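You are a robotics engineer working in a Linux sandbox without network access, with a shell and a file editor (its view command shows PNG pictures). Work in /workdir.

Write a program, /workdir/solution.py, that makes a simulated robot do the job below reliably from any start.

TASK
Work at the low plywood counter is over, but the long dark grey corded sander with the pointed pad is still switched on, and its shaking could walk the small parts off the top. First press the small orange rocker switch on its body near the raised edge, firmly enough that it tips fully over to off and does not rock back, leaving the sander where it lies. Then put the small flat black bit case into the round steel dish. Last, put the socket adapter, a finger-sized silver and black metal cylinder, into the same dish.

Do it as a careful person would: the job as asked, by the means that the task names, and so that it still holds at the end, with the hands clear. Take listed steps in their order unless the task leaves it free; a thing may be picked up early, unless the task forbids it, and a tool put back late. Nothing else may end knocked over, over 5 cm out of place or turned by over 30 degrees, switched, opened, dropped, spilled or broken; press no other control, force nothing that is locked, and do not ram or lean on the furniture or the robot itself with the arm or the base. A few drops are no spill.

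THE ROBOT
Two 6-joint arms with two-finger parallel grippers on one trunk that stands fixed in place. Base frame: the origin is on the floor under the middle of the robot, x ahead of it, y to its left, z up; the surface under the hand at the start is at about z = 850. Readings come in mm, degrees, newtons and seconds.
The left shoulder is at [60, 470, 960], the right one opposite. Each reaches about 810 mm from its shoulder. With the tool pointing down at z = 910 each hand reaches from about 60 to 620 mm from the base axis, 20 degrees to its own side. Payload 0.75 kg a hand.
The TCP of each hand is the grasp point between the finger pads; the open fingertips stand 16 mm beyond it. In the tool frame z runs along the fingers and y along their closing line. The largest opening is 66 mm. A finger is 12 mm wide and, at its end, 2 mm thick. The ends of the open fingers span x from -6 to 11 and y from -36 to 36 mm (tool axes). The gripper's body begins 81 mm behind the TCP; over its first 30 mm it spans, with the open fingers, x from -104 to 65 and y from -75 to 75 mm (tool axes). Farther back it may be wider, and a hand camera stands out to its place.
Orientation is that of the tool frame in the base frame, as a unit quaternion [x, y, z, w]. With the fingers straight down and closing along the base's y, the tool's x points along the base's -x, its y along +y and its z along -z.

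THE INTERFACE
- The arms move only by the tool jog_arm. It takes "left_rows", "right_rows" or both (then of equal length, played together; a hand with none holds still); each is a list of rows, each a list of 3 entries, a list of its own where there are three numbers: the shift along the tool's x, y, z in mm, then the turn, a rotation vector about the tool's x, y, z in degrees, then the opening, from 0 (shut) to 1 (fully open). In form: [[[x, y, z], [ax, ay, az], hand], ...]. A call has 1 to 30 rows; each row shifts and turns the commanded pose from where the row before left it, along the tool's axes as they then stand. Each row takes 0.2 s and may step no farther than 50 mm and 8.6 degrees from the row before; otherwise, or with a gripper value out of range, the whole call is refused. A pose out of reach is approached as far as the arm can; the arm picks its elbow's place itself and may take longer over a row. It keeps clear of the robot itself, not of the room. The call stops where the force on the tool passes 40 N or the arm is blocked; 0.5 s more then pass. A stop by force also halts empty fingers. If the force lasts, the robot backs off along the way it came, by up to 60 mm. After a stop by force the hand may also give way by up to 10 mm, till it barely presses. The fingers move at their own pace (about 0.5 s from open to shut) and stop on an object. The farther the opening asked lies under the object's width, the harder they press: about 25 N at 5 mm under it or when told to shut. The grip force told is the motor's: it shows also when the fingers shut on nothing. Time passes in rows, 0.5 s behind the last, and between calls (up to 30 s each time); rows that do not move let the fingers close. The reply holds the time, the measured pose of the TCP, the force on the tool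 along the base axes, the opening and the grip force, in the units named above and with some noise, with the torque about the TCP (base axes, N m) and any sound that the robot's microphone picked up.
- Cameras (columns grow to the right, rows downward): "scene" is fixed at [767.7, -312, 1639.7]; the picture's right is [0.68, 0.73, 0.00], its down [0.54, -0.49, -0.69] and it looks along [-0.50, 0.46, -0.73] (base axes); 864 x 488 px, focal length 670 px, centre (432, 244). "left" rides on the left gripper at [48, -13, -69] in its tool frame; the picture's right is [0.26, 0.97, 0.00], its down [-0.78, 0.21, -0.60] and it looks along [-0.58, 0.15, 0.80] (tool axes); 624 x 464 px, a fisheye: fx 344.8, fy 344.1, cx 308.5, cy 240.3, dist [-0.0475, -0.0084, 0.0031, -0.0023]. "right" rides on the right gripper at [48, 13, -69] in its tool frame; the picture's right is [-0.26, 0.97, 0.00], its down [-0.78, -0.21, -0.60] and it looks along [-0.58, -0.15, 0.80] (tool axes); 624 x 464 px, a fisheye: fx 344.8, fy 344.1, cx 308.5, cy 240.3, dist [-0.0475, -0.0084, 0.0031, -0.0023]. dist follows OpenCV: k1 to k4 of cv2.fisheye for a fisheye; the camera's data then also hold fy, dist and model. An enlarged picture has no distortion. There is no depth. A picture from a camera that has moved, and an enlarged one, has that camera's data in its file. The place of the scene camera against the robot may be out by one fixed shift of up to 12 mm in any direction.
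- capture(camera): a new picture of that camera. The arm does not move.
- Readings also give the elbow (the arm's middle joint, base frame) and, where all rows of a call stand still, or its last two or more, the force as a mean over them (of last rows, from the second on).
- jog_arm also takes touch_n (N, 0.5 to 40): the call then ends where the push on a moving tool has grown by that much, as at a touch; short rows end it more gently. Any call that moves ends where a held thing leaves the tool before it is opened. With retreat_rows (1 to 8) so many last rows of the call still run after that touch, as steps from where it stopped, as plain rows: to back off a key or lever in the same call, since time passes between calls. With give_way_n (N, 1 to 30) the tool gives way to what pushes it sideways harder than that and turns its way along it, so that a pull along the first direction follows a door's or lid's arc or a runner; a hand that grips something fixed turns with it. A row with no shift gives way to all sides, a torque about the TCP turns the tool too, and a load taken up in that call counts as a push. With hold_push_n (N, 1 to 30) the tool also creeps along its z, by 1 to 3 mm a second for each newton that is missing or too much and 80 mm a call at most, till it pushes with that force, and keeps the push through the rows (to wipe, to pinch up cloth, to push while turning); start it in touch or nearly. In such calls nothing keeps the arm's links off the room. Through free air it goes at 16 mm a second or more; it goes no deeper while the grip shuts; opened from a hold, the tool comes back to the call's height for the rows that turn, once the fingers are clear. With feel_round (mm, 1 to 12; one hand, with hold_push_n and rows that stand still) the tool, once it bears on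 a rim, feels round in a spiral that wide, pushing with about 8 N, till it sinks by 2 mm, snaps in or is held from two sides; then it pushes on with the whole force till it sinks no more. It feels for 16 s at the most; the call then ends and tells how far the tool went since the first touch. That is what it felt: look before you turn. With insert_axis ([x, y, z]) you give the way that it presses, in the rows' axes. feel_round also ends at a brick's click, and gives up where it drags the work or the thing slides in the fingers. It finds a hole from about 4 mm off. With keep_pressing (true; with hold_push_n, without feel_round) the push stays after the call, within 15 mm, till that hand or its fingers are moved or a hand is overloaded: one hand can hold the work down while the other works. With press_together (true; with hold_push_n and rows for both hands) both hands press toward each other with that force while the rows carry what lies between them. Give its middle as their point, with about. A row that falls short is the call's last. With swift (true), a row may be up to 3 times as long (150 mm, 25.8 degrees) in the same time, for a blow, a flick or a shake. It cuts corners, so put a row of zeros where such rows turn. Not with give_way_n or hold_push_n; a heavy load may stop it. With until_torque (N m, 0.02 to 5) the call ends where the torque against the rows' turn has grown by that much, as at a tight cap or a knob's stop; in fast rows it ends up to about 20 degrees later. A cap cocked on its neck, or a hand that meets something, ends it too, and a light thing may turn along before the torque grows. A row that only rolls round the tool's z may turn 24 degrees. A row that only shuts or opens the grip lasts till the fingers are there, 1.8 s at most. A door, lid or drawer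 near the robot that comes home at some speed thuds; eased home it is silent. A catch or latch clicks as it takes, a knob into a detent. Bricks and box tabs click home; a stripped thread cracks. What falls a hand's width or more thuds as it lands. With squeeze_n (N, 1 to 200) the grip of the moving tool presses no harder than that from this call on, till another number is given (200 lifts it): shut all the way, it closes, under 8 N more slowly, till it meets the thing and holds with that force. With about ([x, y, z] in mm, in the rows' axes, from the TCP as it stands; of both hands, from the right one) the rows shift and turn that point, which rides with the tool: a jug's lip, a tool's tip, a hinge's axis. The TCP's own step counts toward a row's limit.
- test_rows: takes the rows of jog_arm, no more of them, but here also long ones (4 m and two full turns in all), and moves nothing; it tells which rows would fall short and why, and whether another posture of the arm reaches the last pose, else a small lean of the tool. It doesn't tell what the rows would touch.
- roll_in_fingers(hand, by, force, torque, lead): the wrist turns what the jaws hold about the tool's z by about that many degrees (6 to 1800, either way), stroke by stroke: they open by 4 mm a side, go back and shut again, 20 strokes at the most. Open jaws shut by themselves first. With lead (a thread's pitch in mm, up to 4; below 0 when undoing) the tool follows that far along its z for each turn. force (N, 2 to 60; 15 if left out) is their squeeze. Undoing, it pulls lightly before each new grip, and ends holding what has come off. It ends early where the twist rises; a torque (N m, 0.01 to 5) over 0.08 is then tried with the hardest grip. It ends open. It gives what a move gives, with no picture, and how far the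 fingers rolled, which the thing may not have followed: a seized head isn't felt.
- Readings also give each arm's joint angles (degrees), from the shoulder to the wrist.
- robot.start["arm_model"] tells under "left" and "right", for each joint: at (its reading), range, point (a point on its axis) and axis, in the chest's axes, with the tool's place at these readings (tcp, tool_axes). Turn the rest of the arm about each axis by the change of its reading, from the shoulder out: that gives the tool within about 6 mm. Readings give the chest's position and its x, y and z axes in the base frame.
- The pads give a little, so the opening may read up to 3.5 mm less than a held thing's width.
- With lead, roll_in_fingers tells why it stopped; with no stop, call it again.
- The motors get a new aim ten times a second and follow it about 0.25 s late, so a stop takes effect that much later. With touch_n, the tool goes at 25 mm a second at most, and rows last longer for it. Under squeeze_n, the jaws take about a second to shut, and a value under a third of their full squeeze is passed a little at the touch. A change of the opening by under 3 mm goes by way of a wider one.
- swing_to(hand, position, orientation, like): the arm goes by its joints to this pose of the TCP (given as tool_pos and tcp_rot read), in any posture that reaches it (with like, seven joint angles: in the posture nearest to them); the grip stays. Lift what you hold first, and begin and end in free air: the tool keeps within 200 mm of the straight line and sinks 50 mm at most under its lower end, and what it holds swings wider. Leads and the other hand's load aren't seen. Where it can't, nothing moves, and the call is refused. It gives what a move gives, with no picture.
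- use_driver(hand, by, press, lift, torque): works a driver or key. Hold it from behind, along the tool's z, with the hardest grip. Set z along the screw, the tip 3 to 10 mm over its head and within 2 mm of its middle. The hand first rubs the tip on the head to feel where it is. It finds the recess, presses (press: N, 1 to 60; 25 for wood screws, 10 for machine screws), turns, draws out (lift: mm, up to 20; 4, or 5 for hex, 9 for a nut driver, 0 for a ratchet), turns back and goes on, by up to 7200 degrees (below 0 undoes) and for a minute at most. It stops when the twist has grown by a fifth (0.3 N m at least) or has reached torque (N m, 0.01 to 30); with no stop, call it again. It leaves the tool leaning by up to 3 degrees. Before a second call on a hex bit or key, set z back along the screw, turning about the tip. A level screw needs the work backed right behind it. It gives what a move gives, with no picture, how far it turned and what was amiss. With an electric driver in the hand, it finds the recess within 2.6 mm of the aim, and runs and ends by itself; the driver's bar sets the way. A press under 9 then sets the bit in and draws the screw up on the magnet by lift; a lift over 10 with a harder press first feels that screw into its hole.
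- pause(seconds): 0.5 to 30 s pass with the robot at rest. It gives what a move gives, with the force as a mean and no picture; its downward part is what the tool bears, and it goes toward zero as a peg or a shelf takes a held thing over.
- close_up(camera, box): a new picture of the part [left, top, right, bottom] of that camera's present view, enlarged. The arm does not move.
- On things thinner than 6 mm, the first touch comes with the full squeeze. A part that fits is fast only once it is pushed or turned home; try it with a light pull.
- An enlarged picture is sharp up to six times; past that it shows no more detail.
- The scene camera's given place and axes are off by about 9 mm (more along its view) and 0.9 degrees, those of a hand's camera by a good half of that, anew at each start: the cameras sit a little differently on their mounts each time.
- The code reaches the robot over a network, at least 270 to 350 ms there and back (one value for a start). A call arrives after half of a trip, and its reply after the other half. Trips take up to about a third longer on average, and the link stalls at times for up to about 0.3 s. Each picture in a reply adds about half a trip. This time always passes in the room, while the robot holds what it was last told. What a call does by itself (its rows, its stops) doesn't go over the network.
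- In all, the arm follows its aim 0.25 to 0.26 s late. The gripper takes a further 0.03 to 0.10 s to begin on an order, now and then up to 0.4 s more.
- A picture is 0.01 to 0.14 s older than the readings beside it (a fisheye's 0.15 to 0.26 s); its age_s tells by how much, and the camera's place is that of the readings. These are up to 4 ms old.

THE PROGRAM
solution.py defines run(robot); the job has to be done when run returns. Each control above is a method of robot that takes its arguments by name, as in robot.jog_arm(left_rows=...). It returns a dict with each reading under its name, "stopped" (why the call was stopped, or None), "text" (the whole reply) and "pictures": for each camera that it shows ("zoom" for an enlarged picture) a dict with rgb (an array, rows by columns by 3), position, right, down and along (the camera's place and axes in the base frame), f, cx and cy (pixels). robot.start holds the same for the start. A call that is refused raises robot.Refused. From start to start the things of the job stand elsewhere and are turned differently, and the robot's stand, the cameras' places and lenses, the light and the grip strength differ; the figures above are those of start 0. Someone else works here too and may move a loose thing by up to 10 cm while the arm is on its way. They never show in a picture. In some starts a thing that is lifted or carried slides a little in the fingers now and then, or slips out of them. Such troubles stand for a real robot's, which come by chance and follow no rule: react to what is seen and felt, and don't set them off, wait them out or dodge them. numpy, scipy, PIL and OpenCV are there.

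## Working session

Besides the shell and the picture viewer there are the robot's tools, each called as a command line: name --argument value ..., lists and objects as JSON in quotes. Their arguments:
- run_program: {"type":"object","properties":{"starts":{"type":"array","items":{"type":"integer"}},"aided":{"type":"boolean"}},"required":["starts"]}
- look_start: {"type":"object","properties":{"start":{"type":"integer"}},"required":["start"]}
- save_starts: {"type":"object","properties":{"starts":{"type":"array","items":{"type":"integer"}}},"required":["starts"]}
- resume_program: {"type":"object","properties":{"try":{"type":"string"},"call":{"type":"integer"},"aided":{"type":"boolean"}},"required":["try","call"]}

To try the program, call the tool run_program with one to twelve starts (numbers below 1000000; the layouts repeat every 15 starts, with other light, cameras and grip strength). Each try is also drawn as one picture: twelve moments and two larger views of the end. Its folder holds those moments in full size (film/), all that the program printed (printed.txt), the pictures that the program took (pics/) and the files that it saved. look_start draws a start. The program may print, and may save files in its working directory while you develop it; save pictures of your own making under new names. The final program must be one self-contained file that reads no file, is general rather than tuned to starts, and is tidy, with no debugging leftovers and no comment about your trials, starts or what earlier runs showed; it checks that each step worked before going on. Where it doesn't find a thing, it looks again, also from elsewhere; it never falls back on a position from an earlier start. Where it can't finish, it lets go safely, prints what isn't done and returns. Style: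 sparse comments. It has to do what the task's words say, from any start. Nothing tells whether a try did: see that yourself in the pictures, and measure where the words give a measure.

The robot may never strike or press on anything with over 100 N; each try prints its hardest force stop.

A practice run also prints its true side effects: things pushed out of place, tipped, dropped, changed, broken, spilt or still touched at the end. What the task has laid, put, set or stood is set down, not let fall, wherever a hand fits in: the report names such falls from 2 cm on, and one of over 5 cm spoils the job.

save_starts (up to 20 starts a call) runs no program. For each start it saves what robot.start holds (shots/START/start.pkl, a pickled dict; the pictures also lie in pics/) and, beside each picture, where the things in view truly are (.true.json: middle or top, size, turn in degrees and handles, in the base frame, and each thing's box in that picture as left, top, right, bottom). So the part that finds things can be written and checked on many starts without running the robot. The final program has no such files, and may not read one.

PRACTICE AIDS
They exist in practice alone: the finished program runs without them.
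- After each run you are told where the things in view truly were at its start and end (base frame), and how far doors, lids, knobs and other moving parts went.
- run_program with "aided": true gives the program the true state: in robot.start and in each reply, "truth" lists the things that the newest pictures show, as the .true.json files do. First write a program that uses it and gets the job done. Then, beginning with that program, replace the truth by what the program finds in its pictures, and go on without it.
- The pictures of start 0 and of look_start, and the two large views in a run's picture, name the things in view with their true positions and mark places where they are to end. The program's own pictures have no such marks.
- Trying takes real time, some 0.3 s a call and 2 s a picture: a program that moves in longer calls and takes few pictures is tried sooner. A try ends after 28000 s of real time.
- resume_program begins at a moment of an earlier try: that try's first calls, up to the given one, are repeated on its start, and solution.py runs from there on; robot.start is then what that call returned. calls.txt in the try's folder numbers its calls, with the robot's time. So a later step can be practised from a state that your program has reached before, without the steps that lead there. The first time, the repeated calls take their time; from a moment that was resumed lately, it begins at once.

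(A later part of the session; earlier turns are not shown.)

```bash
cd /workdir; cat src/d_job.py; cat dev/final.sh dev/mk.sh
```

```text
# ---------------------------------------------------------------- the job

GRIP_POINT = {CASE: np.array([0.0, 0.0, -5.0]), ADAPTER: np.array([-8.0, 0.0, -6.5])}
OFF_CENTRE = {CASE: 14.0, ADAPTER: 31.0}    # side by side in the dish
CARRY_GAP = 25.0
HAND_UNDERSIDE = np.array([[62, -25, -62], [62, 25, -62], [45, -75, -81], [45, 75, -81.0]])
YAW_CHOICES = np.array([0, 30, -30, 60, -60, 90])


class Job:
    def __init__(self, robot):
        self.robot = robot
        self.arms = [Arm(robot, "left"), Arm(robot, "right")]
        self.active = None      # the arm that is out over the counter
        self.places = {}        # where each thing is thought to be on the counter
        self.in_scene = {}      # where the scene camera last showed it
        self.misses = []        # (thing, place) that a close look did not bear out
        self.left_at = {}       # where a thing left the fingers, if not seen on the counter since
        self.stowed = {}        # the poses of the things in the dish, from its middle
        self.setbacks = 0       # in the present step

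    # ---- finding things

    def nearest_arm(self, point):
        return min(self.arms, key=lambda arm: norm(arm.shoulder - point))

    def take_turn(self, arm):
        for other in self.arms:
            if other is not arm:
                other.park()
        self.active = arm
        return arm

    def scene(self):
        return View(self.robot.capture(camera="scene")["pictures"]["scene"])

    def spot_in(self, view, thing, least, near=None):
        for pose in search(view, thing, near):
            place = thing.lying(view.cast(pose.pos, TABLE + thing.height / 2), pose.yaw)
            misses = sum(t is thing and norm(p - place.pos) < 30 for t, p in self.misses)
            sander = self.places.get(SANDER)
            on_sander = sander and SANDER.distance(sander, place.pos) < 10
            note("spot", thing.name, place.pos, pose.yaw, pose.match, view=view, parts=pose.place(thing.parts))
            if pose.match > least and misses < 2 and not on_sander:
                self.places[thing] = place
                if not view.fisheye:
                    self.in_scene[thing] = place
                return True
        return False

    def survey(self, thing, yaw):
        """Search the counter with the hand cameras."""
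        for y, x in product((-90, -280, 110, 310), (250, 410, 560)):
            point = np.array([x, y, TABLE])
            arm = self.take_turn(self.nearest_arm(point))
            arm.travel(arm.viewpoint(point, downward(arm.bearing(point) + yaw), 200, 45))
            if self.spot_in(arm.look(), thing, 0.55, point):
                return True
        self.misses.clear()
        return False

    def seek(self, thing, yaw=0.0):
        for least in (0.6, 0.3):    # once parked, the arms hide other parts of the counter
            view = self.scene()
            for other in (SANDER, DISH, CASE, ADAPTER):
                if other not in self.places and other not in self.stowed:
                    self.spot_in(view, other, least)
            self.take_turn(None)
        return thing in self.places or self.survey(thing, yaw)

    def find(self, thing):
        if not (thing in self.places or self.seek(thing) or self.seek(thing, 60)):
            raise Lost(f"the {thing.name} is nowhere to be seen")
        return self.places[thing]

    def glance(self, things):
        """Those of the things that the scene camera shows to have moved; updates their places."""
        view, moved = self.scene(), []
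        for thing in things:
            known, before = self.places[thing], self.in_scene.get(thing)
            self.spot_in(view, thing, 0.35, known.pos)
            seen, self.places[thing] = self.places[thing], known
            news = before and norm(known.pos - before.pos) < norm(known.pos - seen.pos)
            if news and norm(seen.pos - before.pos) > 15:
                self.places[thing] += seen.pos - before.pos
                moved.append(thing)
        return moved

    def sight(self, arm, thing, view=None):
        """Measure the thing from where the hand is."""
        view, guess = view or arm.look(), self.places.pop(thing)
        pose = refine(view, thing, guess)
        if pose.match < 0.8:
            pose = likeliest([pose, *search(view, thing, guess.pos)])
        note("sight", thing.name, pose.pos, pose.yaw, pose.match, pose.shown, swing(pose.rot[:, 2], UP), view=view, parts=pose.place(thing.parts), guess=guess)
        if pose.match < 0.5:
            self.misses.append((thing, guess.pos))
            raise Setback(f"the {thing.name} is not where it was seen")
        if thing is DISH and pose.match > 0.7 and pose.shown > 0.6:
            pose = arm.correct_tilt(swing(pose.rot[:, 2], UP), pose)
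        self.left_at.pop(thing, None)
        self.places[thing] = pose.flat
        return pose.flat

    def hover(self, arm, thing, rot):
        place = self.find(thing)
        distance = 130 + 20 * (self.setbacks % 3)   # a new try gets a new view
        self.take_turn(arm)
        arm.travel(arm.viewpoint(place.pos, rot, distance, 50 if thing is DISH else 30))

    def confirm(self, arm, thing, before, now, hand_before):
        """Two looks at a thing must agree, but for a small tilt of the hand, which is learnt."""
        way = arm.reading.pos - hand_before
        drift = now.pos - before.pos
        if norm(drift) > 5 + 0.17 * norm(way) or abs(wrap(now.yaw - before.yaw, 180)) > 6:
            raise Setback(f"the {thing.name} has moved")
        return arm.correct_tilt(swing(way - drift, way), now) if norm(way) > 60 else now

    # ---- the switch

    def see_rocker(self, arm, pivot, angles=(ROCKER_ON,)):
        """The rocker's pivot, as it would lie for each of these angles."""
        end = pivot.pos + pivot.rot @ turn(EX * 30) @ (EY * 16)
        view = arm.look_closely(end)
        count, _, stats, centres = cv2.connectedComponentsWithStats(np.uint8(view.orange == 1))
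        if count > 1:
            off = centres[1 + stats[1:, cv2.CC_STAT_AREA].argmax()] - view.project(end)
            pivot = pivot + view.axes[:, :2] @ off * norm(end - view.eye) / view.f
        poses = [fit(view, rocker(angle), pivot, (8, 6, 4, 2, 1, 1), 15, 1, view.orange,
                     lambda p: np.hypot(*(p + ROCKER_PIVOT).T[1:]) > 33) for angle in angles]
        for angle, pose in zip(angles, poses): note("rocker", angle, pose.pos, pose.match, view=view, parts=pose.place(rocker(angle)), guess=pivot)
        if max(pose.match for pose in poses) < 0.7:
            del self.places[SANDER]
            raise Setback("the switch is not to be seen on the sander")
        return [Pose(pose.pos, pivot.rot) for pose in poses]

    def approach_switch(self, arm):
        """Bring the shut fingers just over the rocker; gives its pivot and the tool's pose."""
        sander = self.places[SANDER]
        side = 1 if abs(wrap(sander.yaw + 90 - arm.bearing(sander.pos))) < 90 else -1
        self.hover(arm, SANDER, downward(sander.yaw + 90 * side))
        sander = self.sight(arm, SANDER)
        pivot, = self.see_rocker(arm, sander + sander.rot @ ROCKER_PIVOT)
        rot = arm.viewpoint(rocker_edge(pivot, ROCKER_OFF) + UP * 40,
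                            downward(sander.yaw + 90 * side, 15 * side), 0).rot
        arm.settle(arm.viewpoint(rocker_edge(pivot, ROCKER_ON), rot, 105), 8.0)
        arm.look()      # to measure the camera's mount with the counter behind the fingers
        pivot, = self.see_rocker(arm, pivot)
        arm.opening = 0.0
        for height in (35, 19):
            hand, above = arm.reading.pos, tip_at(rocker_edge(pivot, ROCKER_ON) + UP * height, rot)
            arm.settle(above, 4.0)
            pivot = self.confirm(arm, SANDER, pivot, *self.see_rocker(arm, pivot), hand)
        return pivot, above

    def switch_off(self):
        arm = self.nearest_arm(self.find(SANDER).pos)
        pivot, above = self.approach_switch(arm)
        earlier_clicks = arm.clicks
        arm.settle(tip_at(rocker_edge(pivot, ROCKER_ON + 8) + UP * 5, above.rot), 2.0, 6.0)
        for angle in np.arange(ROCKER_ON, ROCKER_OFF - 20, -7.5):
            snapped, aim = arm.clicks > earlier_clicks, tip_at(rocker_edge(pivot, angle), above.rot)
            arm.move(aim, 3.0)
            held_up = angle < ROCKER_ON - 10 and arm.reading.pos[2] - aim.pos[2] > 4.5
            if snapped or held_up or arm.force[2] > 20:
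                break
        arm.settle(above, 3.0)
        if 0 < earlier_clicks == arm.clicks:    # it snapped over before and has stayed there
            return
        on, off = self.see_rocker(arm, pivot, (ROCKER_ON, ROCKER_OFF))
        if norm(on.pos - pivot.pos) < norm(off.pos - pivot.pos):
            raise Setback("the switch did not tip over")

    # ---- choosing a hand, a hold and a place

    def is_tight(self, pose, gap=16):
        points = pose.place([HAND_UNDERSIDE])[0]
        return any(thing.is_grazed(place, points, gap) for thing, place in self.places.items())

    def effort(self, arm, pose):
        """How awkward it is to work at this pose; infinite if it can't be reached."""
        strain = arm.strain(pose + UP * 25)
        return np.inf if strain > 1 or self.is_tight(pose) else 15 * strain + 45 * strain ** 4

    def best_spot(self, arm, hold, spots):
        return cheapest((self.effort(arm, spot @ hold) + rank / 4, spot)
                        for rank, spot in enumerate(spots))

    def best_hold(self, arm, thing, spots=(), place=None):
        """The easiest way to take the thing to one of the spots: its cost and the tool's pose.

        A thing that lies far out is taken askew, so that the fingers turn it as they shut, or,
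        unless it goes straight into the dish, by its nearer end.
        """
        place = place or self.places[thing]
        into_dish = spots and DISH.distance(self.places[DISH], spots[0].pos) < 0
        shorts, most_pitch = ((0,), 40) if into_dish else ((0, thing.length / 4), 45)
        best = np.inf, None
        for short, askew, pitch, yaw in product(shorts, (0, 15, -15, 28, -28),
                                                range(0, most_pitch + 1, 5), (0, 180)):
            point = GRIP_POINT[thing] + turn(UP * yaw) @ [-short, 0, pitch / 16]
            hold = tip_at(point, downward(yaw, pitch))
            grasp = place @ tip_at(point, downward(yaw + askew, pitch))
            cost = pitch + 3 * (max(pitch - 25, 0) + abs(askew) + short)
            if cost < best[0] and (cost := cost + self.effort(arm, grasp)) < best[0]:
                cost += self.best_spot(arm, hold, spots)[0] if spots else 0
                best = cheapest([best, (cost, grasp)])
        return best

    def best_arm(self, thing, spots=()):
        return cheapest((self.best_hold(arm, thing, spots)[0], arm) for arm in self.arms)

    def dish_spots(self, thing):
        """Places on the dish's floor, first those that the farther arm can serve too."""
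        middle = self.find(DISH).pos
        if CASE in self.stowed:
            case = self.stowed[CASE]
            yaws, sides = [case.yaw], [1 if case.pos @ case.rot[:, 1] < 0 else -1]
        else:
            far = max(self.arms, key=lambda arm: norm(arm.shoulder - middle))
            yaws, sides = far.bearing(middle) + YAW_CHOICES, [1, -1]
        up = DISH_FLOOR + (thing.height - DISH.height) / 2
        return [Pose(middle + turn(UP * yaw) @ [0, side * OFF_CENTRE[thing], up],
                     turn(UP * (yaw + flip))) for yaw, side, flip in product(yaws, sides, (0, 180))]

    def free_room(self, thing):
        """Points on the counter with room to lay the thing down, and how much room each has."""
        self.take_turn(None)
        view, cell = self.scene(), 10
        grid = np.moveaxis(np.mgrid[100:650:cell, -400:400:cell, TABLE:TABLE + 1][..., 0], 0, 2)
        free = view.sample(cv2.medianBlur(view.solid, 5), view.project(grid), 1.0) < 0.6
        free |= thing.distance(self.places[thing], grid) < 25
        # Plywood and floor can look alike: trust the counter only as far as things lie on it.
        free &= grid[..., 0] > min(at.pos[0] - other.width / 2 for other, at in self.places.items())
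        room = cell * cv2.distanceTransform(np.uint8(free), cv2.DIST_L2, 5)
        for other, place in self.places.items():
            if other is not thing:
                room = np.minimum(room, other.distance(place, grid))
        enough = room >= thing.length / 2 + 10
        return grid[enough], room[enough]

    def relays(self, thing):
        """Ways to the dish with a stop on the counter: the cost, the first arm and the stop."""
        hold_cost, giver = self.best_arm(thing)
        if hold_cost == np.inf:
            giver = self.nearest_arm(self.places[thing].pos)
        points, room = self.free_room(thing)
        way = norm(points - self.places[thing].pos, axis=1)
        for taker, yaw in product(self.arms, YAW_CHOICES) if len(points) else ():
            stretch = np.maximum(norm(points - giver.shoulder, axis=1) - 40,
                                 norm(points - taker.shoulder, axis=1))
            merit = np.minimum(room, 80) - 0.4 * np.maximum(stretch, 545) - (stretch + way) / 50
            point = points[merit.argmax()]
            spots = [thing.lying(point, taker.bearing(point) + yaw + flip) for flip in (0, 180)]
            legs = (self.best_hold(giver, thing, spots),
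                    self.best_hold(taker, thing, self.dish_spots(thing), spots[0]))
            note("relay", giver.side, taker.side, point, spots[0].yaw, legs[0][0], legs[1][0])
            # Where a leg seems out of reach, a close look may still show a way.
            yield 35 + sum(min(cost, 500) for cost, _ in legs), giver, spots

    def plan(self, thing):
        """The arm to use and, if the dish is too far for it, spots on the way there."""
        self.find(thing)
        cost, arm = self.best_arm(thing, self.dish_spots(thing))
        note("costs", cost, arm.side)
        if cost < 50:
            return arm, None
        return cheapest([(cost, arm, None), *self.relays(thing)])[1:]

    # ---- moving the small parts

    def approach(self, arm, thing, spots):
        """Bring the open fingers just over the thing; gives the tool's pose for the grasp."""
        grasp = self.best_hold(arm, thing, spots)[1]
        outward = downward(arm.bearing(self.places[thing].pos))
        self.hover(arm, thing, grasp.rot if grasp else outward)
        place = self.sight(arm, thing)
        grasp = self.best_hold(arm, thing, spots)[1]
        if not grasp:
            raise Setback(f"the {arm.side} hand can't get at the {thing.name}")
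        hold = place.inverse @ grasp
        note("hold", arm.side, np.degrees(np.arccos(min(1, -hold.rot[2, 2]))), heading(hold.rot[:, 1]))
        for distance, behind in ((50, 15), (thing.height / 2 + 13, 0)):
            hand = arm.reading.pos
            arm.settle(arm.viewpoint(place.pos, (place @ hold).rot, distance, behind), 4.0)
            place = self.confirm(arm, thing, place, self.sight(arm, thing), hand)
            self.places[thing] = place
        return place @ hold

    def pick(self, arm, thing, spots):
        grasp = self.approach(arm, thing, spots)
        place, others = self.places[thing], [other for other in self.places if other is not thing]
        if DISH in self.glance(other for other in others if other is not SANDER):
            raise Setback("the dish has moved")
        if self.is_tight(grasp, 9):
            raise Setback(f"something is in the way at the {thing.name}")
        sides = place.place([np.outer([-0.5, 0.5], EY * thing.width)])[0]
        room = min(other.distance(self.places[other], sides).min() for other in others)
        arm.grip(thing.width + 2 * np.clip(room - 8, 5, 13))
        arm.settle(arm.eased(grasp + UP * (thing.height + 3)), 3.0)
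        if arm.lower(grasp):
            if arm.reading.pos[2] - grasp.pos[2] > 8:
                raise Setback(f"the fingers do not get down beside the {thing.name}")
            arm.move(arm.tool + UP * 1.5)
        arm.take(thing, place)
        arm.settle(arm.eased(arm.tool + UP * (DISH.height + CARRY_GAP)), 5.0, 10.0)
        arm.see_load()

    def carry(self, arm, spot, ground):
        """Take the load over the spot, clear of the dish's rim and of the sander."""
        thing, start = arm.load, arm.load_pose
        room = SANDER.distance(self.places[SANDER], np.linspace(start.pos, spot.pos, 30))
        hurdle = SANDER if room.min() < min(thing.length / 2 + 12, room[0] - 3) else DISH
        height = ground + hurdle.height + CARRY_GAP + thing.height / 2
        if start.pos[2] < height:
            arm.settle(arm.eased(arm.tool + UP * (height - start.pos[2])), 5.0)
        arm.settle(arm.eased(spot @ arm.held.inverse + UP * (height - spot.pos[2])), 3.5)

    def part_with_load(self, arm):
        at = arm.load_pose
        self.places[arm.load] = self.left_at[arm.load] = arm.load.lying(at.pos, at.yaw)
        arm.release()

    def set_down(self, arm, spot):
        goal = spot @ arm.held.inverse
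        arm.lower(goal + UP * -12)
        note("borne", arm.reading.pos - goal.pos)
        if arm.reading.pos[2] - goal.pos[2] > CASE.height + 6:
            raise Setback(f"the {arm.load.name} catches on something")
        self.part_with_load(arm)

    def lay_on_counter(self, arm, spots):
        spot = self.best_spot(arm, arm.held.inverse, spots)[1]
        spot += UP * (self.places[arm.load].pos[2] - spot.pos[2])
        self.carry(arm, spot, spot.pos[2] - arm.load.height / 2)
        self.set_down(arm, spot)

    def follow_dish(self, arm):
        """Check the dish's place by what shows of its rim past the load."""
        self.glance([DISH])
        view, dish = arm.look(), self.places[DISH]
        view.hide(arm.load_pose.place(arm.load.parts), 10)
        seen = likeliest(refine(view, DISH, dish + [x, y, 0], shift_sd=(20, 20, 1))
                         for x, y in product((0, -35, 35, -70, 70), repeat=2))
        note("follow", seen.pos, seen.pos - dish.pos, seen.match, seen.shown, view=view, parts=seen.place(DISH.parts), guess=dish)
        if seen.match > 0.25:
            self.places[DISH] = seen.flat

    def lay_in_dish(self, arm):
        for _ in range(5):
            dish = self.places[DISH]
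            cost, spot = self.best_spot(arm, arm.held.inverse, self.dish_spots(arm.load))
            if cost == np.inf:
                break
            self.carry(arm, spot, dish.pos[2] - DISH.height / 2)
            self.follow_dish(arm)
            spot += self.places[DISH].pos - dish.pos
            if norm((spot.pos - arm.load_pose.pos)[:2]) < 10:
                return self.set_down(arm, spot)
        raise Setback(f"the {arm.side} hand can't get over the dish")

    def look_into_dish(self, arm, things, yaw=0.0):
        """Measure the dish and those of the things that show in it; gives the picture."""
        self.hover(arm, DISH, downward(arm.bearing(self.find(DISH).pos) + yaw))
        view = arm.look()
        dish = self.sight(arm, DISH, view)
        view = arm.own_view(view.picture)   # again, with the tilt just learnt
        for thing in things:
            pose = search_dish(view, thing, dish)
            note("inside", thing.name, pose.pos - dish.pos, pose.yaw, pose.match, view=view, parts=pose.place(thing.parts), dish=dish)
            if pose.match > 0.36:
                self.stowed[thing] = pose + -dish.pos
                view.hide(pose.place(thing.parts))
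        return view

    def lies_in_dish(self, thing):
        """Whether the thing left the fingers at the dish, and is in it rather than beside it."""
        left, dish = self.left_at.get(thing), self.find(DISH)
        if not left or DISH.distance(dish, left.pos) > 40:
            return False
        self.places.pop(thing, None)
        arm = self.active or self.nearest_arm(left.pos)
        for yaw in (0, 60):
            view = self.look_into_dish(arm, [*self.stowed, thing], yaw)
            if self.spot_in(view, thing, 0.6, left.pos):
                self.stowed.pop(thing, None)
                return False
            if thing in self.stowed:
                return True
        if self.seek(thing) or DISH.distance(dish, left.pos) > -30:
            return False
        print(f"The {thing.name} went into the dish, but can't be made out there.")
        self.stowed[thing] = left + -dish.pos
        return True

    def stow(self, thing):
        for _ in range(4):
            if self.lies_in_dish(thing):
                return
            arm, relay = self.plan(thing)
            if relay:
                self.pick(arm, thing, relay)
                self.lay_on_counter(arm, relay)
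            else:
                self.look_into_dish(arm, list(self.stowed))
                self.pick(arm, thing, self.dish_spots(thing))
                self.lay_in_dish(arm)
        raise Setback(f"the {thing.name} is not in the dish yet")

    def let_go(self):
        """Lay a load back where it was or, failing that, straight down; then get clear."""
        for arm in self.arms:
            if arm.load and arm.width > arm.load.width / 2:
                if spot := self.places.pop(arm.load, None):
                    self.carry(arm, spot, spot.pos[2] - arm.load.height / 2)
                arm.lower(arm.tool + UP * (TABLE - arm.reading.pos[2]))
            if arm.load:
                self.part_with_load(arm)
            arm.rise()

    def persist(self, step, attempts):
        for attempt in range(attempts):
            self.setbacks = attempt
            try:
                self.let_go()
                step()
                return True
            except (Setback, self.robot.Refused, ValueError, cv2.error) as setback:
                note("SETBACK", setback)
                print(f"Setback: {setback}")
            except Lost as loss:
                print(f"Giving up: {loss}")
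                break
        return False


def run(robot):
    job = Job(robot)
    steps = {"switch the sander off": job.switch_off,
             "put the bit case into the dish": lambda: job.stow(CASE),
             "put the socket adapter into the dish": lambda: job.stow(ADAPTER)}
    for name, step in list(steps.items()):
        if not job.persist(step, 12):
            break
        del steps[name]
    undone = list(steps)
    if not job.persist(lambda: job.take_turn(None), 4):
        undone.append("take the hands clear")
    print("Not done: " + "; ".join(undone) if undone else "Done.")
cd /workdir; cat src/*.py | grep -v 'note(' > solution.py
python3 -m py_compile solution.py; awk 'length>100{print FILENAME": "FNR" "length}' solution.py; wc -l solution.py; grep -nE 'note|truth|pickle|open\(|start [0-9]' solution.py
python3 - <<'P'
import ast,re,collections
s=open('/workdir/solution.py').read(); t=ast.parse(s); c=collections.Counter(re.findall(r'\w+',s))
for n in ast.walk(t):
    if isinstance(n,(ast.FunctionDef,ast.ClassDef)) and c[n.name]<2: print('unused',n.name)
    if isinstance(n,ast.Name) and isinstance(n.ctx,ast.Store) and c[n.id]<2: print('unused',n.id)
    if isinstance(n,ast.FunctionDef):
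        st={x.id for x in ast.walk(n) if isinstance(x,ast.Name) and isinstance(x.ctx,ast.Store)}|{a.arg for a in n.args.args}; ld={x.id for x in ast.walk(n) if isinstance(x,ast.Name) and isinstance(x.ctx,ast.Load)}
        if st-ld-{'_','self'}: print(n.name,st-ld-{'_','self'})
P
cd /workdir; cat src/*.py "$@" > solution.py
```

```bash
cd /workdir; cat src/a_vision.py src/b_things.py
```

```text
"""Switch the sander off, then lay the bit case and the socket adapter in the steel dish.

The scene camera gives rough places. The last centimetres are steered by the hand cameras,
by fitting each thing's outline relative to the fingertips. Units: mm, degrees, newtons.
"""
from dataclasses import dataclass
from functools import cached_property
from itertools import product

import cv2
import numpy as np
from numpy.linalg import norm
from scipy.ndimage import gaussian_filter1d
from scipy.spatial.transform import Rotation

TABLE = 850.0
EX, EY, UP = np.eye(3)


# ---------------------------------------------------------------- geometry

def turn(vector):
    return Rotation.from_rotvec(vector, degrees=True).as_matrix()


def turn_of(matrix):
    return Rotation.from_matrix(matrix).as_rotvec(degrees=True)


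def heading(v):
    return np.degrees(np.arctan2(v[1], v[0]))


def unit(v):
    return v / norm(v, axis=-1, keepdims=True)


def ramp(x, low, high):
    return np.clip((x - low) / (high - low), 0, 1)


def swing(a, b):
    """The least turn that takes the direction a to b."""
    axis = np.cross(a, b)
    return axis / (norm(axis) + 1e-12) * np.degrees(np.arctan2(norm(axis), a @ b))


def wrap(angle, period=360):
    return (angle + period / 2) % period - period / 2


def block(size, chamfer):
    half = np.array(size) / 2
    return np.array([sign * (half - chamfer * (1 - axis))
                     for sign in np.array(list(product((-1, 1), repeat=3))) for axis in np.eye(3)])


def rod(sides, *rings):
    """Corners of a faceted body along x; rings are (x, radius)."""
    a = 2 * np.pi * np.arange(sides) / sides
    return np.vstack([np.c_[np.full(sides, x), r * np.cos(a), r * np.sin(a)] for x, r in rings])


# ---------------------------------------------------------------- pictures

class View:
    """A picture with its camera. hidden marks the pixels that tell nothing."""

    def __init__(self, picture):
        self.picture = picture
        self.rgb = np.asarray(picture["rgb"])
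        u, _, vt = np.linalg.svd(np.array([picture[k] for k in ("right", "down", "along")]).T)
        self.axes = u @ vt
        self.eye = np.array(picture["position"], float)
        self.f = picture["f"]
        self.fisheye = picture.get("model") == "fisheye"
        self.hidden = np.zeros(self.rgb.shape[:2], np.float32)
        if self.fisheye:
            v, u = np.indices(self.hidden.shape)
            self.hidden[np.hypot(u - picture["cx"], v - picture["cy"]) > 0.96 * self.f] = 1

    def project(self, points):
        c = (np.asarray(points, float) - self.eye) @ self.axes
        if self.fisheye:
            r = np.hypot(c[..., 0], c[..., 1]) + 1e-9
            a = np.minimum(np.arctan2(r, c[..., 2]), 1.45)
            scale = a * np.polyval([*self.picture["dist"][::-1], 1], a * a) / r
        else:
            scale = 1 / np.maximum(c[..., 2], 1.0)
        focal = [self.f, self.picture.get("fy", self.f)]
        return c[..., :2] * scale[..., None] * focal + [self.picture["cx"] - 0.5,
                                                         self.picture["cy"] - 0.5]

    def cast(self, points, level):
        """Where the lines of sight through the points meet that height."""
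        ray = points - self.eye
        return self.eye + ray * (level - self.eye[2]) / ray[..., 2:]

    def sample(self, image, pixels, outside=0.0):
        grid = np.clip(pixels, -9999, 9999).astype(np.float32)
        got = cv2.remap(image, grid if grid.ndim == 3 else grid[None], None, cv2.INTER_LINEAR,
                        borderMode=cv2.BORDER_CONSTANT, borderValue=outside)
        return got if grid.ndim == 3 else got[0]

    def silhouette(self, parts, margin):
        mask = np.zeros(self.hidden.shape, np.uint8)
        for part in parts:
            edge = self.project(outline([part], self.eye, 4.0)[0])
            cv2.fillPoly(mask, [np.clip(edge, -9999, 9999).round().astype(np.int32)], 1)
        return cv2.dilate(mask, np.ones((2 * margin + 1,) * 2, np.uint8)) > 0

    def hide(self, parts, margin=5):
        self.hidden[self.silhouette(parts, margin)] = 1

    @cached_property
    def colour(self):
        """Log brightness, warmth and green tint."""
        log = np.log(cv2.GaussianBlur(self.rgb.astype(np.float32), (0, 0), 0.7) + 12)
        red, green, blue = cv2.split(log)
        return np.dstack([log.mean(2), red - blue, green - (red + blue) / 2])

    @cached_property
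    def off_wood(self):
        """The colour less that of the plywood nearby."""
        grid = np.mgrid[220:680:4, -340:460:5, TABLE:TABLE + 1].reshape(3, -1).T
        pixels = self.project(grid)
        pixels = pixels[self.sample(self.hidden, pixels, 1.0) == 0]
        seen = self.sample(self.colour, pixels) if len(pixels) > 50 else self.colour.reshape(-1, 3)
        seen = seen[seen[:, 0] >= np.percentile(seen[:, 0], 85) - 0.4]
        seen = seen[seen[:, 1] >= np.percentile(seen[:, 1], 75) - 0.1]
        off = self.colour - np.median(seen, 0)
        wood = (off[..., 0] > -0.55) & (abs(off[..., 1]) < 0.11) & (abs(off[..., 2]) < 0.05)
        wood = wood * (1 - self.hidden)
        near = cv2.blur(cv2.blur(np.dstack([off * wood[..., None], wood]), (51, 51)), (51, 51))
        return off - near[..., :3] / (near[..., 3:] + 0.1)

    @cached_property
    def solid(self):
        """0 on the plywood and its shadows, 1 on other things."""
        light, warmth, _ = cv2.split(self.off_wood)
        return np.minimum(ramp(-warmth, 0.03, 0.16) + ramp(warmth, 0.3, 0.5)
                          + ramp(-light, 0.5, 0.95), 1)

    @cached_property
    def orange(self):
        return ramp(self.off_wood[..., 1] / 2 - self.off_wood[..., 2], 0.06, 0.26)

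    @cached_property
    def chrome(self):
        light, warmth, green = cv2.split(self.off_wood)
        return np.maximum(ramp(green - warmth / 4, 0.07, 0.11), (light > 0) & (warmth < -0.12))

    @cached_property
    def charcoal(self):
        light, warmth, _ = cv2.split(self.off_wood)
        return (1 - self.chrome) * ((light < -0.2) & (warmth < -0.1) & (warmth > -0.62))

    @cached_property
    def vivid(self):
        _, warmth, green = cv2.split(self.off_wood)
        return (warmth < -0.85) | (warmth > 0.25) | (green < -0.18)


# ---------------------------------------------------------------- outline fitting

@dataclass
class Pose:
    pos: np.ndarray
    rot: np.ndarray
    match: float = 0.0      # share of the visible outline that lies on an edge in the picture
    shown: float = 0.0      # share of the outline that is visible

    def place(self, parts):
        return [part @ self.rot.T + self.pos for part in parts]

    def __matmul__(self, other):
        return Pose(self.pos + self.rot @ other.pos, self.rot @ other.rot)

    def __add__(self, shift):
        return Pose(self.pos + shift, self.rot)

    @property
    def inverse(self):
        return Pose(-self.pos @ self.rot, self.rot.T)

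    @property
    def flat(self):
        return Pose(self.pos, turn(UP * self.yaw), self.match, self.shown)

    @property
    def yaw(self):
        return heading(self.rot[:, 0])


def likeliest(poses):
    return max(poses, key=lambda pose: pose.match)


def outline(parts, eye, step):
    """Points on the joint silhouette of convex parts, and the outward direction at each."""
    ahead = unit(unit(np.vstack(parts) - eye).mean(0))
    side = unit(np.cross(ahead, np.eye(3)[np.argmin(abs(ahead))]))
    frame = np.array([side, np.cross(ahead, side), ahead]).T
    points, normals, cones = [], [], []
    for part in parts:
        c = (part - eye) @ frame
        flat = 1000 * c[:, :2] / np.maximum(c[:, 2:], 1.0)
        a = part[cv2.convexHull(flat.astype(np.float32), returnPoints=False)[:, 0]]
        b = np.roll(a, -1, 0)
        out = unit(np.cross(b - eye, a - eye) + 1e-12)
        run = np.r_[0, np.cumsum(norm(b - a, axis=1))]
        at = np.arange(step / 2, run[-1], step)
        i = np.searchsorted(run, at) - 1
        points.append(a[i] + (b - a)[i] * ((at - run[i]) / np.diff(run)[i])[:, None])
        normals.append(out[i])
        cones.append(out)
    owner = np.concatenate([np.full(len(p), k) for k, p in enumerate(points)])
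    points, normals = np.vstack(points), np.vstack(normals)
    keep = np.ones(len(points), bool)
    for k, cone in enumerate(cones):
        keep &= (owner == k) | (((points - eye) @ cone.T).max(1) > 0.3)
    return points[keep], normals[keep]


def find_edges(view, inside, points, normals, reach):
    """For each outline point: how far out the picture's edge lies, how clear, and if visible."""
    pixel = np.median(norm(points - view.eye, axis=1)) / view.f
    step = max(0.7 * pixel, reach / 25)
    n = int(np.ceil(reach / step)) + 8
    s = np.arange(-n, n + 1) * step
    pixels = view.project(points[:, None] + normals[:, None] * s[:, None])
    hidden = view.sample(view.hidden, pixels, 1.0)
    drop = -gaussian_filter1d(view.sample(inside, pixels), 3.0, axis=1, order=1) * 7.5
    colour = view.sample(view.colour, pixels)
    colour[..., 0] = np.exp(colour[..., 0] - np.percentile(colour[..., 0], 90))
    sharp = norm(gaussian_filter1d(colour, 1.2, axis=1, order=1) * [2, 1.5, 1.5], axis=2)
    clear = np.clip(drop, 0, 1) * (gaussian_filter1d(hidden, 2.0, axis=1) < 0.1)
    strength = np.minimum(clear, 0.4) * sharp
    score = strength * np.exp(-0.5 * (s / (reach + step)) ** 2)
    score[:, :7] = score[:, -7:] = 0
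    rows, best = np.arange(len(points)), np.clip(score.argmax(1), 1, 2 * n - 1)
    a, b, c = (strength[rows, best + k] for k in (-1, 0, 1))
    between = np.clip((c - a) / (2 * np.maximum(2 * b - a - c, 1e-6)), -1, 1)
    weight = np.clip((clear[rows, best] - 0.1) / 0.3, 0, 1)
    return s[best] + between * step, weight, hidden[:, n - 3:n + 4].max(1) == 0


def fit(view, parts, guess, reaches, shift_sd, turn_sd, inside=None, use=None):
    """Move the parts from the guessed pose till their outline lies on the picture's edges.

    shift_sd and turn_sd say how far the guess may be out; use picks outline points to go by.
    """
    inside = view.solid if inside is None else inside
    prior = 1 / np.r_[np.broadcast_to(shift_sd, 3), np.radians(np.broadcast_to(turn_sd, 3))]
    pose = Pose(np.array(guess.pos, float), guess.rot)
    step = np.ptp(np.vstack(parts), axis=0).max() / 60
    for reach in reaches:
        points, normals = outline(pose.place(parts), view.eye, step)
        if use:
            keep = use((points - pose.pos) @ pose.rot)
            points, normals = points[keep], normals[keep]
        if len(points) < 10:
            return Pose(guess.pos, guess.rot)
        offset, weight, visible = find_edges(view, inside, points, normals, reach)
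        slope = np.c_[normals, np.cross(points - pose.pos, normals)]
        back = np.r_[guess.pos - pose.pos, np.radians(turn_of(guess.rot @ pose.rot.T))]
        change = np.zeros(6)
        for spread in (1.0, 0.5, 0.3, 0.2, 0.2):
            w = np.sqrt(weight) / (1 + ((offset - slope @ change) / (spread * reach)) ** 2) / reach
            change = np.linalg.lstsq(np.r_[slope * w[:, None], np.diag(prior)],
                                     np.r_[offset * w, back * prior], rcond=None)[0]
        on_edge = (abs(offset - slope @ change) < reach / 2) & (weight > 0.3) & visible
        pose = Pose(pose.pos + change[:3], turn(np.degrees(change[3:])) @ pose.rot,
                    on_edge.sum() / max(visible.sum(), 10), visible.mean())
    return pose


# ---------------------------------------------------------------- the things

@dataclass(eq=False)
class Thing:
    name: str
    parts: list             # convex shapes about its middle, x along its length
    length: float
    width: float
    height: float
    alike: int              # it looks the same after this turn
    colours: list           # (colour, from x, to x, least share)
    telling: float = 0.9    # share of its outline that has to be in view to be sure of it
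    bulk: float = 0.0       # x of the middle of its silhouette

    def lying(self, xy, yaw=0.0):
        return Pose(np.array([xy[0], xy[1], TABLE + self.height / 2]), turn(UP * yaw))

    def distance(self, pose, points):
        """From the thing's footprint to the points, seen from above."""
        local = abs((points - pose.pos) @ pose.flat.rot)
        along = np.maximum(local[..., 0] - (self.length - self.width) / 2, 0)
        return np.hypot(along, local[..., 1]) - self.width / 2

    def is_grazed(self, pose, points, gap):
        near = (points[self.distance(pose, points) < gap] - self.lying(pose.pos).pos) @ pose.rot
        boxes = [(part.min(0), part.max(0)) for part in self.parts]
        return any(low[0] - gap < x < high[0] + gap and z < high[2] + gap - 9
                   for (x, _, z), (low, high) in product(near, boxes))


CASE = Thing("bit case", [block((89.8, 39.3, 15), 3.2)], 90, 40, 16, 180,
             [("charcoal", -38, 38, 0.95)])
ADAPTER = Thing("socket adapter",
                [rod(16, (-37.5, 10), (-36, 11), (0.5, 11), (2.5, 9)),
                 rod(16, (2.5, 8.6), (36, 8.6), (37.5, 7.2))], 75, 22, 22, 360,
                [("charcoal", 8, 33, 0.45), ("chrome", -33, -4, 0.25)])
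DISH = Thing("dish", [rod(48, (21, 75))[:, ::-1]], 150, 150, 42, 1,
             [("solid", -50, 50, 0.8)], 0.35)
SANDER = Thing("sander",
               [rod(16, (-150, 24.5), (-145, 28.5), (-78, 34), (0, 31.5)),
                rod(16, (0, 31), (48, 35), (89, 27.5), (94, 22.5)),
                rod(16, (90, 21), (114, 21)),
                np.array([[x, y, z] for x, y in ((150, 0), (77, 35), (77, -35))
                          for z in (-32.0, -25.0)])], 300, 70, 67, 360,
               [("charcoal", -130, 80, 0.65)], 0.5, -18)
DISH_FLOOR = 14.0

ROCKER_PIVOT = np.array([-5.0, 22.0, 8.5])
ROCKER_ON, ROCKER_OFF = 41.0, 11.0
ROCKER_EDGE = np.array([0.0, 19.5, 4.4])


def rocker(angle):
    return [(block((12.8, 30, 8.8), 3.0) + 7 * EY) @ turn(EX * angle).T]


def rocker_edge(pivot, angle):
    return pivot.pos + pivot.rot @ turn(EX * angle) @ ROCKER_EDGE


def slab(*levels):
    return np.array([[x, y, z] for z, xs, ys in levels for x in xs for y in ys], float)


FINGER = slab((16, (8.6, -1.3), (-0.1, 1.6)), (-34, (18.7, -19), (4.7, 23.1)))
KNUCKLE = slab((-34, (18.7, -19), (4.7, 23.1)), (-42, (27, -22), (5, 29)),
               (-62, (27, -30), (6, 31)), (-80, (20, -30), (4, 31)))
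TIP = np.array([3.65, 0.0, 16.0])


def fingers(opening, pieces=(FINGER,)):
    return [(piece + EY * opening / 2) * [1, side, 1] for side in (1, -1) for piece in pieces]


def likeness(view, thing, pose):
    """0 to 1: how well the picture bears out the thing at this pose."""
    coloured = 1.0
    for colour, start, end, share in thing.colours:
        spots = np.mgrid[start:end:15j, -0.3:0.3:5j, 2:3].reshape(3, -1).T * [1, thing.width, 1]
        pixels = view.project(pose.place([spots])[0])
        visible = view.sample(view.hidden, pixels, 1.0) == 0
        right = view.sample(getattr(view, colour), pixels) > 0.5
        coloured *= min(1.0, right[visible].sum() / max(visible.sum(), 10) / share) ** 2
    if norm(pose.pos - view.eye) < 420:     # from near, the outline tells more than the colours
        coloured = 0.65 + 0.35 * coloured
    return pose.match * min(1.0, pose.shown / thing.telling) * coloured


def candidates(view, thing, low, high, count):
    """The likeliest poses on the counter between two corners, by matching the silhouette."""
    cell = max(2.5, thing.length / 50)
    middle = (np.array(low) + high) / 2
    level = np.vstack(thing.lying(middle).place(thing.parts))[:, 2].mean()
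    grid = np.moveaxis(np.mgrid[low[0]:high[0]:cell, low[1]:high[1]:cell], 0, 2)
    pixels = view.project(np.dstack([grid, np.full(grid.shape[:2], level)]))
    plan = view.sample((2 * view.solid - 1) * (1 - view.hidden), pixels)
    half = int((thing.length / 2 + 45) / cell)
    yaws = np.arange(0, thing.alike, 6 if thing.length > 200 else 12)
    scores = []
    for yaw in yaws:
        shape = np.zeros((2 * half + 1,) * 2, np.uint8)
        for part in thing.lying(middle, yaw).place(thing.parts):
            flat = view.cast(part, level)[:, :2] - middle
            corners = np.clip(flat[:, ::-1] / cell + half, -999, 999).round().astype(np.int32)
            cv2.fillConvexPoly(shape, cv2.convexHull(corners), 1)
        gap = cv2.distanceTransform(1 - shape, cv2.DIST_L2, 3)
        core, ring = cv2.erode(shape, np.ones((3, 3), np.uint8)), (gap > 1) & (gap < 5)
        kernel = (core / max(core.sum(), 1) - ring / max(ring.sum(), 1)).astype(np.float32)
        scores.append(cv2.filter2D(plan, -1, kernel, borderType=cv2.BORDER_CONSTANT))
    best, which = np.max(scores, 0), np.argmax(scores, 0)
    found = []
    while len(found) < count and best.max() > 0.6:
        at = np.unravel_index(best.argmax(), best.shape)
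        found.append(thing.lying(grid[at], yaws[which[at]]))
        best[norm(grid - grid[at], axis=2) < thing.length / 2] = 0
    return found


def refine(view, thing, guess, either_end=False, shift_sd=20):
    """Fit the thing from a rough pose; the result's match is its likeness."""
    fine = max(1.5, 2 * norm(guess.pos - view.eye) / view.f, thing.length / 100)
    reaches = np.geomspace(max(0.3 * min(thing.width, 60), 8), fine, 7)
    tilt = 7 if view.fisheye else 1
    poses = []
    for flip in (0, 180) if either_end and thing.alike == 360 else (0,):
        start = guess @ Pose(EX * thing.bulk, turn(UP * flip)) @ Pose(-EX * thing.bulk, np.eye(3))
        pose = fit(view, thing.parts, start, [*reaches, fine], shift_sd, (tilt, tilt, 20))
        pose.match = likeness(view, thing, pose) * (abs(pose.pos[2] - guess.pos[2]) < 45)
        poses.append(pose)
    return likeliest(poses)


def search(view, thing, near=None, radius=140):
    """Fitted poses of the thing in this picture, the best first."""
    if near is None:
        low, high = (120, -480), (720, 560)
    else:
        low, high = (near[:2] + sign * (radius + thing.length / 2) for sign in (-1, 1))
    poses = [refine(view, thing, guess, True) for guess in candidates(view, thing, low, high, 4)]
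    for pose in poses:      # bright colours in or round an outline mark some other tool
        margin = round(4 * view.f / max(norm(pose.pos - view.eye), 50))
        patch = view.vivid[view.silhouette(pose.place(thing.parts), margin)]
        pose.match *= ramp(patch.sum() / max(patch.size, 1), 0.15, 0.05)
    return sorted(poses, key=lambda p: -p.match)


def search_dish(view, thing, dish):
    """The thing's likeliest pose in the dish. Steel takes any colour, so only edges count."""
    level = dish.pos + UP * (DISH_FLOOR + (thing.height - DISH.height) / 2)
    grid = np.moveaxis(np.mgrid[-85:86, -85:86, 0:1][..., 0], 0, 2)
    radius = norm(grid, axis=2)
    pixels = view.project(grid + level)
    plan = view.sample(view.colour, pixels)
    slope = sum(unit_step * cv2.Sobel(plan, -1, *order, scale=1 / 8)
                for unit_step, order in ((1, (0, 1)), (1j, (1, 0))))
    edges = (slope ** 2).sum(2)
    grain = np.median(abs(edges)[radius < 55])
    clear = cv2.dilate(view.sample(view.hidden, pixels, 1.0), np.ones((3, 3))) == 0
    edges = clear * edges / (abs(edges) + 3 * grain + 5e-5)
    edges = [cv2.GaussianBlur(part.astype(np.float32), (0, 0), 1.0)
             for part in (edges.real, edges.imag)]
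    best = Pose(level, np.eye(3))
    for yaw in range(0, thing.alike, 4):
        pose = Pose(level, turn(UP * yaw))
        points, normals = outline(pose.place(thing.parts), view.eye, 1.5)
        flat = view.cast(points, level[2]) - level
        cells = np.clip(flat[:, :2].round().astype(int) + 65, 0, 130)
        facing = unit(normals[:, :2]) @ [1, 1j]
        sides = []
        for side in (flat @ pose.rot[:, 1] > 0, flat @ pose.rot[:, 1] < 0):
            kernel = np.zeros((131, 131), np.complex64)
            np.add.at(kernel, tuple(cells[side].T), facing[side] ** 2 / side.sum())
            sides.append(sum(cv2.filter2D(part, -1, weights, borderType=cv2.BORDER_CONSTANT)
                             for part, weights in zip(edges, (kernel.real, kernel.imag))))
        score = np.minimum(*sides)
        for end in (-0.5, 0.5):
            score[norm(grid + end * thing.length * pose.rot[:, 0], axis=2) > 66] = 0
        if score.max() > best.match:
            best = Pose(level + grid.reshape(-1, 3)[score.argmax()], pose.rot, score.max())
    return best
```

```bash
cd /workdir; grep -n -B14 -A6 "SETBACK" runs/021_start25/trace.txt | cut -c1-260; cat dev/fake.py | head -150
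```

```text
46-24 # relay left right [440. -20. 850.] 139.82 135.42 inf
47-25 l tip [ 279.8  242.8 1001. ] e [ 2.9  1.4 -5.8] lead [ 0.6 -0.5] F [-9. 11. -5.] w 65.7 
48-26 # mount left [-5.  -0.3  4.8] 0.47
49-26 # sight dish [301.6 186.4 870.3] -3.18 0.82 0.84 [ 0.2 -0.   0. ]
50-26 # tilt left [0.2 0.7 0.1] [301.6 186.8 870.1]
51-26 # mount left [-5.  -0.3  4.8] 0.47
52-27 l tip [505.8 118.9 973.7] e [-3.   0.4 -3.2] lead [ 0.6 -0.5] F [-22.  14.  -7.] w 65.7 
53-28 # mount left [-5.4  2.1  6.2] 0.94
54-28 # sight bit case [528.9  37.4 853. ] 99.73 1.0 1.0 [ 1.4 -0.3  0. ]
55-28 # hold left 25.0 -90.0
56-29    TRUE bit case [555.0, -10.0, 858.0] 99.0 0
57-29 l tip [523.   71.6 892. ] e [ 2.5 -0.7 -0.6] lead [ 0.6 -0.5] F [-20.  13.   0.] w 65.7 
58-30 # mount left [-4.   1.2  6.2] 0.99
59-30 # sight bit case [555.8 -15.2 854.4] 97.02 0.9 1.0 [ 1.8 -0.   0. ]
60:30 # SETBACK the bit case has moved
61-31 l tip [525.6  70.9 959. ] e [-0.8  0.6 -6.9] lead [-0.7 -0.5] F [-10.   7.  -9.] w 65.7 
62-31 # costs 144.41 left
63-32 l tip [ 296.4  517.  1044. ] e [-1.6 -1.2  2.7] lead [-1.5  0.3] F [13.  2.  6.] w 65.7 
64-33 # relay left left [410.  70. 850.] -48.81 inf 0.25
65-33 # relay left left [410.  70. 850.] -18.81 inf 0.25
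66-33 # relay left left [410.  70. 850.] -78.81 inf 0.25
--
89-41 # sight bit case [556.3 -10.8 856.2] 98.28 0.95 1.0 [ 0.3  1.1 -0. ]
90-42 # spot socket adapter [323.2 -29.3 861. ] -14.96 0.59
91-42 # spot dish [313.  205.8 871. ] -2.93 0.49
92-44 l tip [557.4 -11.8 873.4] e [-1.1  0.7  0.4] lead [0.6 0.3] F [-1.  2.  5.] w 65.7 
93-45 l tip [557.4 -11.8 867.3] e [ 0.5 -1.  -2.3] lead [0.6 0.3] F [-10.   8.   3.] w 65.7 
94-46 l tip [557.  -11.5 859.4] e [-0.7 -0.3  0.7] lead [ 0.6 -0.5] F [-28.  19.   2.] w 65.7 
95-47 l tip [557.  -11.5 854.1] e [-0.4 -0.3  1.1] lead [0.6 0.3] F [-8.  6.  7.] w 65.7 
96-48    TRUE bit case [557.0, -10.0, 858.0] 100.0 0
97-49    TRUE bit case [556.0, -8.0, 912.0] 99.0 2
98-49 l tip [558.4 -12.2 922.2] e [ -1.3   2.1 -13.2] lead [-1.5 -0.5] F [ -2.  -0. -10.] w 39.3 
99-50    TRUE bit case [559.0, -12.0, 928.0] 100.0 5
100-50 l tip [558.4 -12.2 922.2] e [ 2.  -1.   2.4] lead [-1.5 -0.5] F [13. -8. -6.] w 39.3 
101-51 # held [ 3.1  1.9 11.7] [-3.4  3.9 22.9] [ 3.9  0.  14.6] 0.45 0.69 [ 0.4 -2.7  3.8]
102-51 l tip [291.8 176.7 923.6] e [ 271.8 -187.1    0.5] lead [-1.5  0.3] F [13. -8. -6.] w 39.3 ['taken']
103:51 # SETBACK row 20 steps farther than a row can; nothing moved
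104-52    TRUE bit case [558.0, -12.0, 931.0] 99.0 5
105-52 l tip [557.2 -12.6 922.8] e [ 1.8 -1.2  5.5] lead [-1.5  0.3] F [ 29. -19.  -2.] w 39.3 
106-53    TRUE bit case [555.0, -13.0, 930.0] 99.0 4
107-53 l tip [557.2 -12.6 922.8] e [-0.9 -1.6  4.5] lead [-0.6  0.3] F [ 20. -14.   1.] w 39.3 
108-54    TRUE bit case [557.0, -10.0, 927.0] 99.0 4
109-54 l tip [557.2 -12.6 922.8] e [0.4 0.8 0.9] lead [0.6 0.3] F [ 7. -4.  3.] w 39.3 
import sys; sys.path.insert(0,'dev')
from plan import *
from multiprocessing import Pool
import collections
LOG=[]; S['print']=lambda s:LOG.append(s)
def make(s,W,rng):
    j=job(s); del j.take_turn; j.robot.Refused=KeyError; j.places={}; j.worst=0; j.low=9999; bias=np.r_[rng.normal(0,14,2),0]; j.picks=0; inside={}
    for a in j.arms:
        a.tilt=rng.normal(0,2,3)
        def jog(rows,a=a):
            for sh,rv,o in rows:
                assert norm(sh)<50 and norm(rv)<8.6,('row',norm(sh),norm(rv))
                a.reading=a.reading@Pose(np.array(sh),turn(rv)); j.worst=max(j.worst,a.strain(a.tool))
            a.width=a.load.width if a.load else a.opening
        a.jog=jog; a.see_load=lambda:None
        def lower(goal,a=a): a.move(a.eased(goal+UP*max(0,TABLE+15-goal.pos[2]))); return False
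        a.lower=lower
    def seek(th,yaw=0):
        j.take_turn(None)
        for o in W:
            if o not in j.places and o not in j.stowed: j.places[o]=W[o]+bias
        return True
    def sight(a,th,view=None): j.left_at.pop(th,None); j.places[th]=W[th]+rng.normal(0,1,3); return j.places[th]
    def lid(a,things,yaw=0):
        j.hover(a,DISH,downward(a.bearing(j.find(DISH).pos)+yaw)); sight(a,DISH)
        for t in things:
            if DISH.distance(W[DISH],W[t].pos)<0: j.stowed[t]=W[t]+-W[DISH].pos
    pwl=j.part_with_load
    def part(a): W[a.load]=a.load.lying(a.load_pose.pos,a.load_pose.yaw); j.picks+=1; pwl(a)
    j.seek,j.sight,j.look_into_dish,j.part_with_load=seek,sight,lid,part; j.glance=lambda t:[]; j.follow_dish=lambda a:None; j.spot_in=lambda *a:False
    j.confirm=lambda a,t,b,now,h:now
    return j
S['LEAD']=S['LEAD']*0
def one(k):
    rng=np.random.default_rng(k); s=k%15; P=job(s).places; W=dict(P); th=(CASE,CASE,ADAPTER,DISH,None)[k//15%5]
    while th:
        p=th.lying(P[th].pos+turn(UP*rng.uniform(0,360))@EX*rng.uniform(50,100),P[th].yaw+rng.uniform(-15,15))
        ends=p.place([np.outer([-1,0,1],EX*(th.length-th.width)/2)])[0]
        if min(o.distance(q,ends).min() for o,q in P.items() if o is not th)>th.width/2+10 and ends[:,0].min()-th.width/2>P[SANDER].pos[0]-315: W[th]=p; break
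    W0=dict(W); LOG.clear(); j=make(s,W,rng); res='ok'
    try:
        for t in(CASE,ADAPTER):
            if not j.persist(lambda:j.stow(t),12): res=f'FAIL {t.name} {W0[t].pos[:2].round()} y{W0[t].yaw:.0f} now {W[t].pos[:2].round()} dish {W[DISH].pos[:2].round()}'; break
        j.take_turn(None)
    except AssertionError as e: res=f'ASSERT {e}'
    return k,s,th and th.name,res,round(j.worst,2),j.picks,dict(collections.Counter(l[9:] for l in LOG))
if __name__=='__main__':
    cv2.setNumThreads(1); R=Pool(2).map(one,eval(sys.argv[1]),1)
    for r in R:
        if r[3]!='ok' or r[4]>1.35 or r[5]>4 or r[6]: print(*r)
    print(sum(r[3]!='ok' for r in R),'of',len(R))
```

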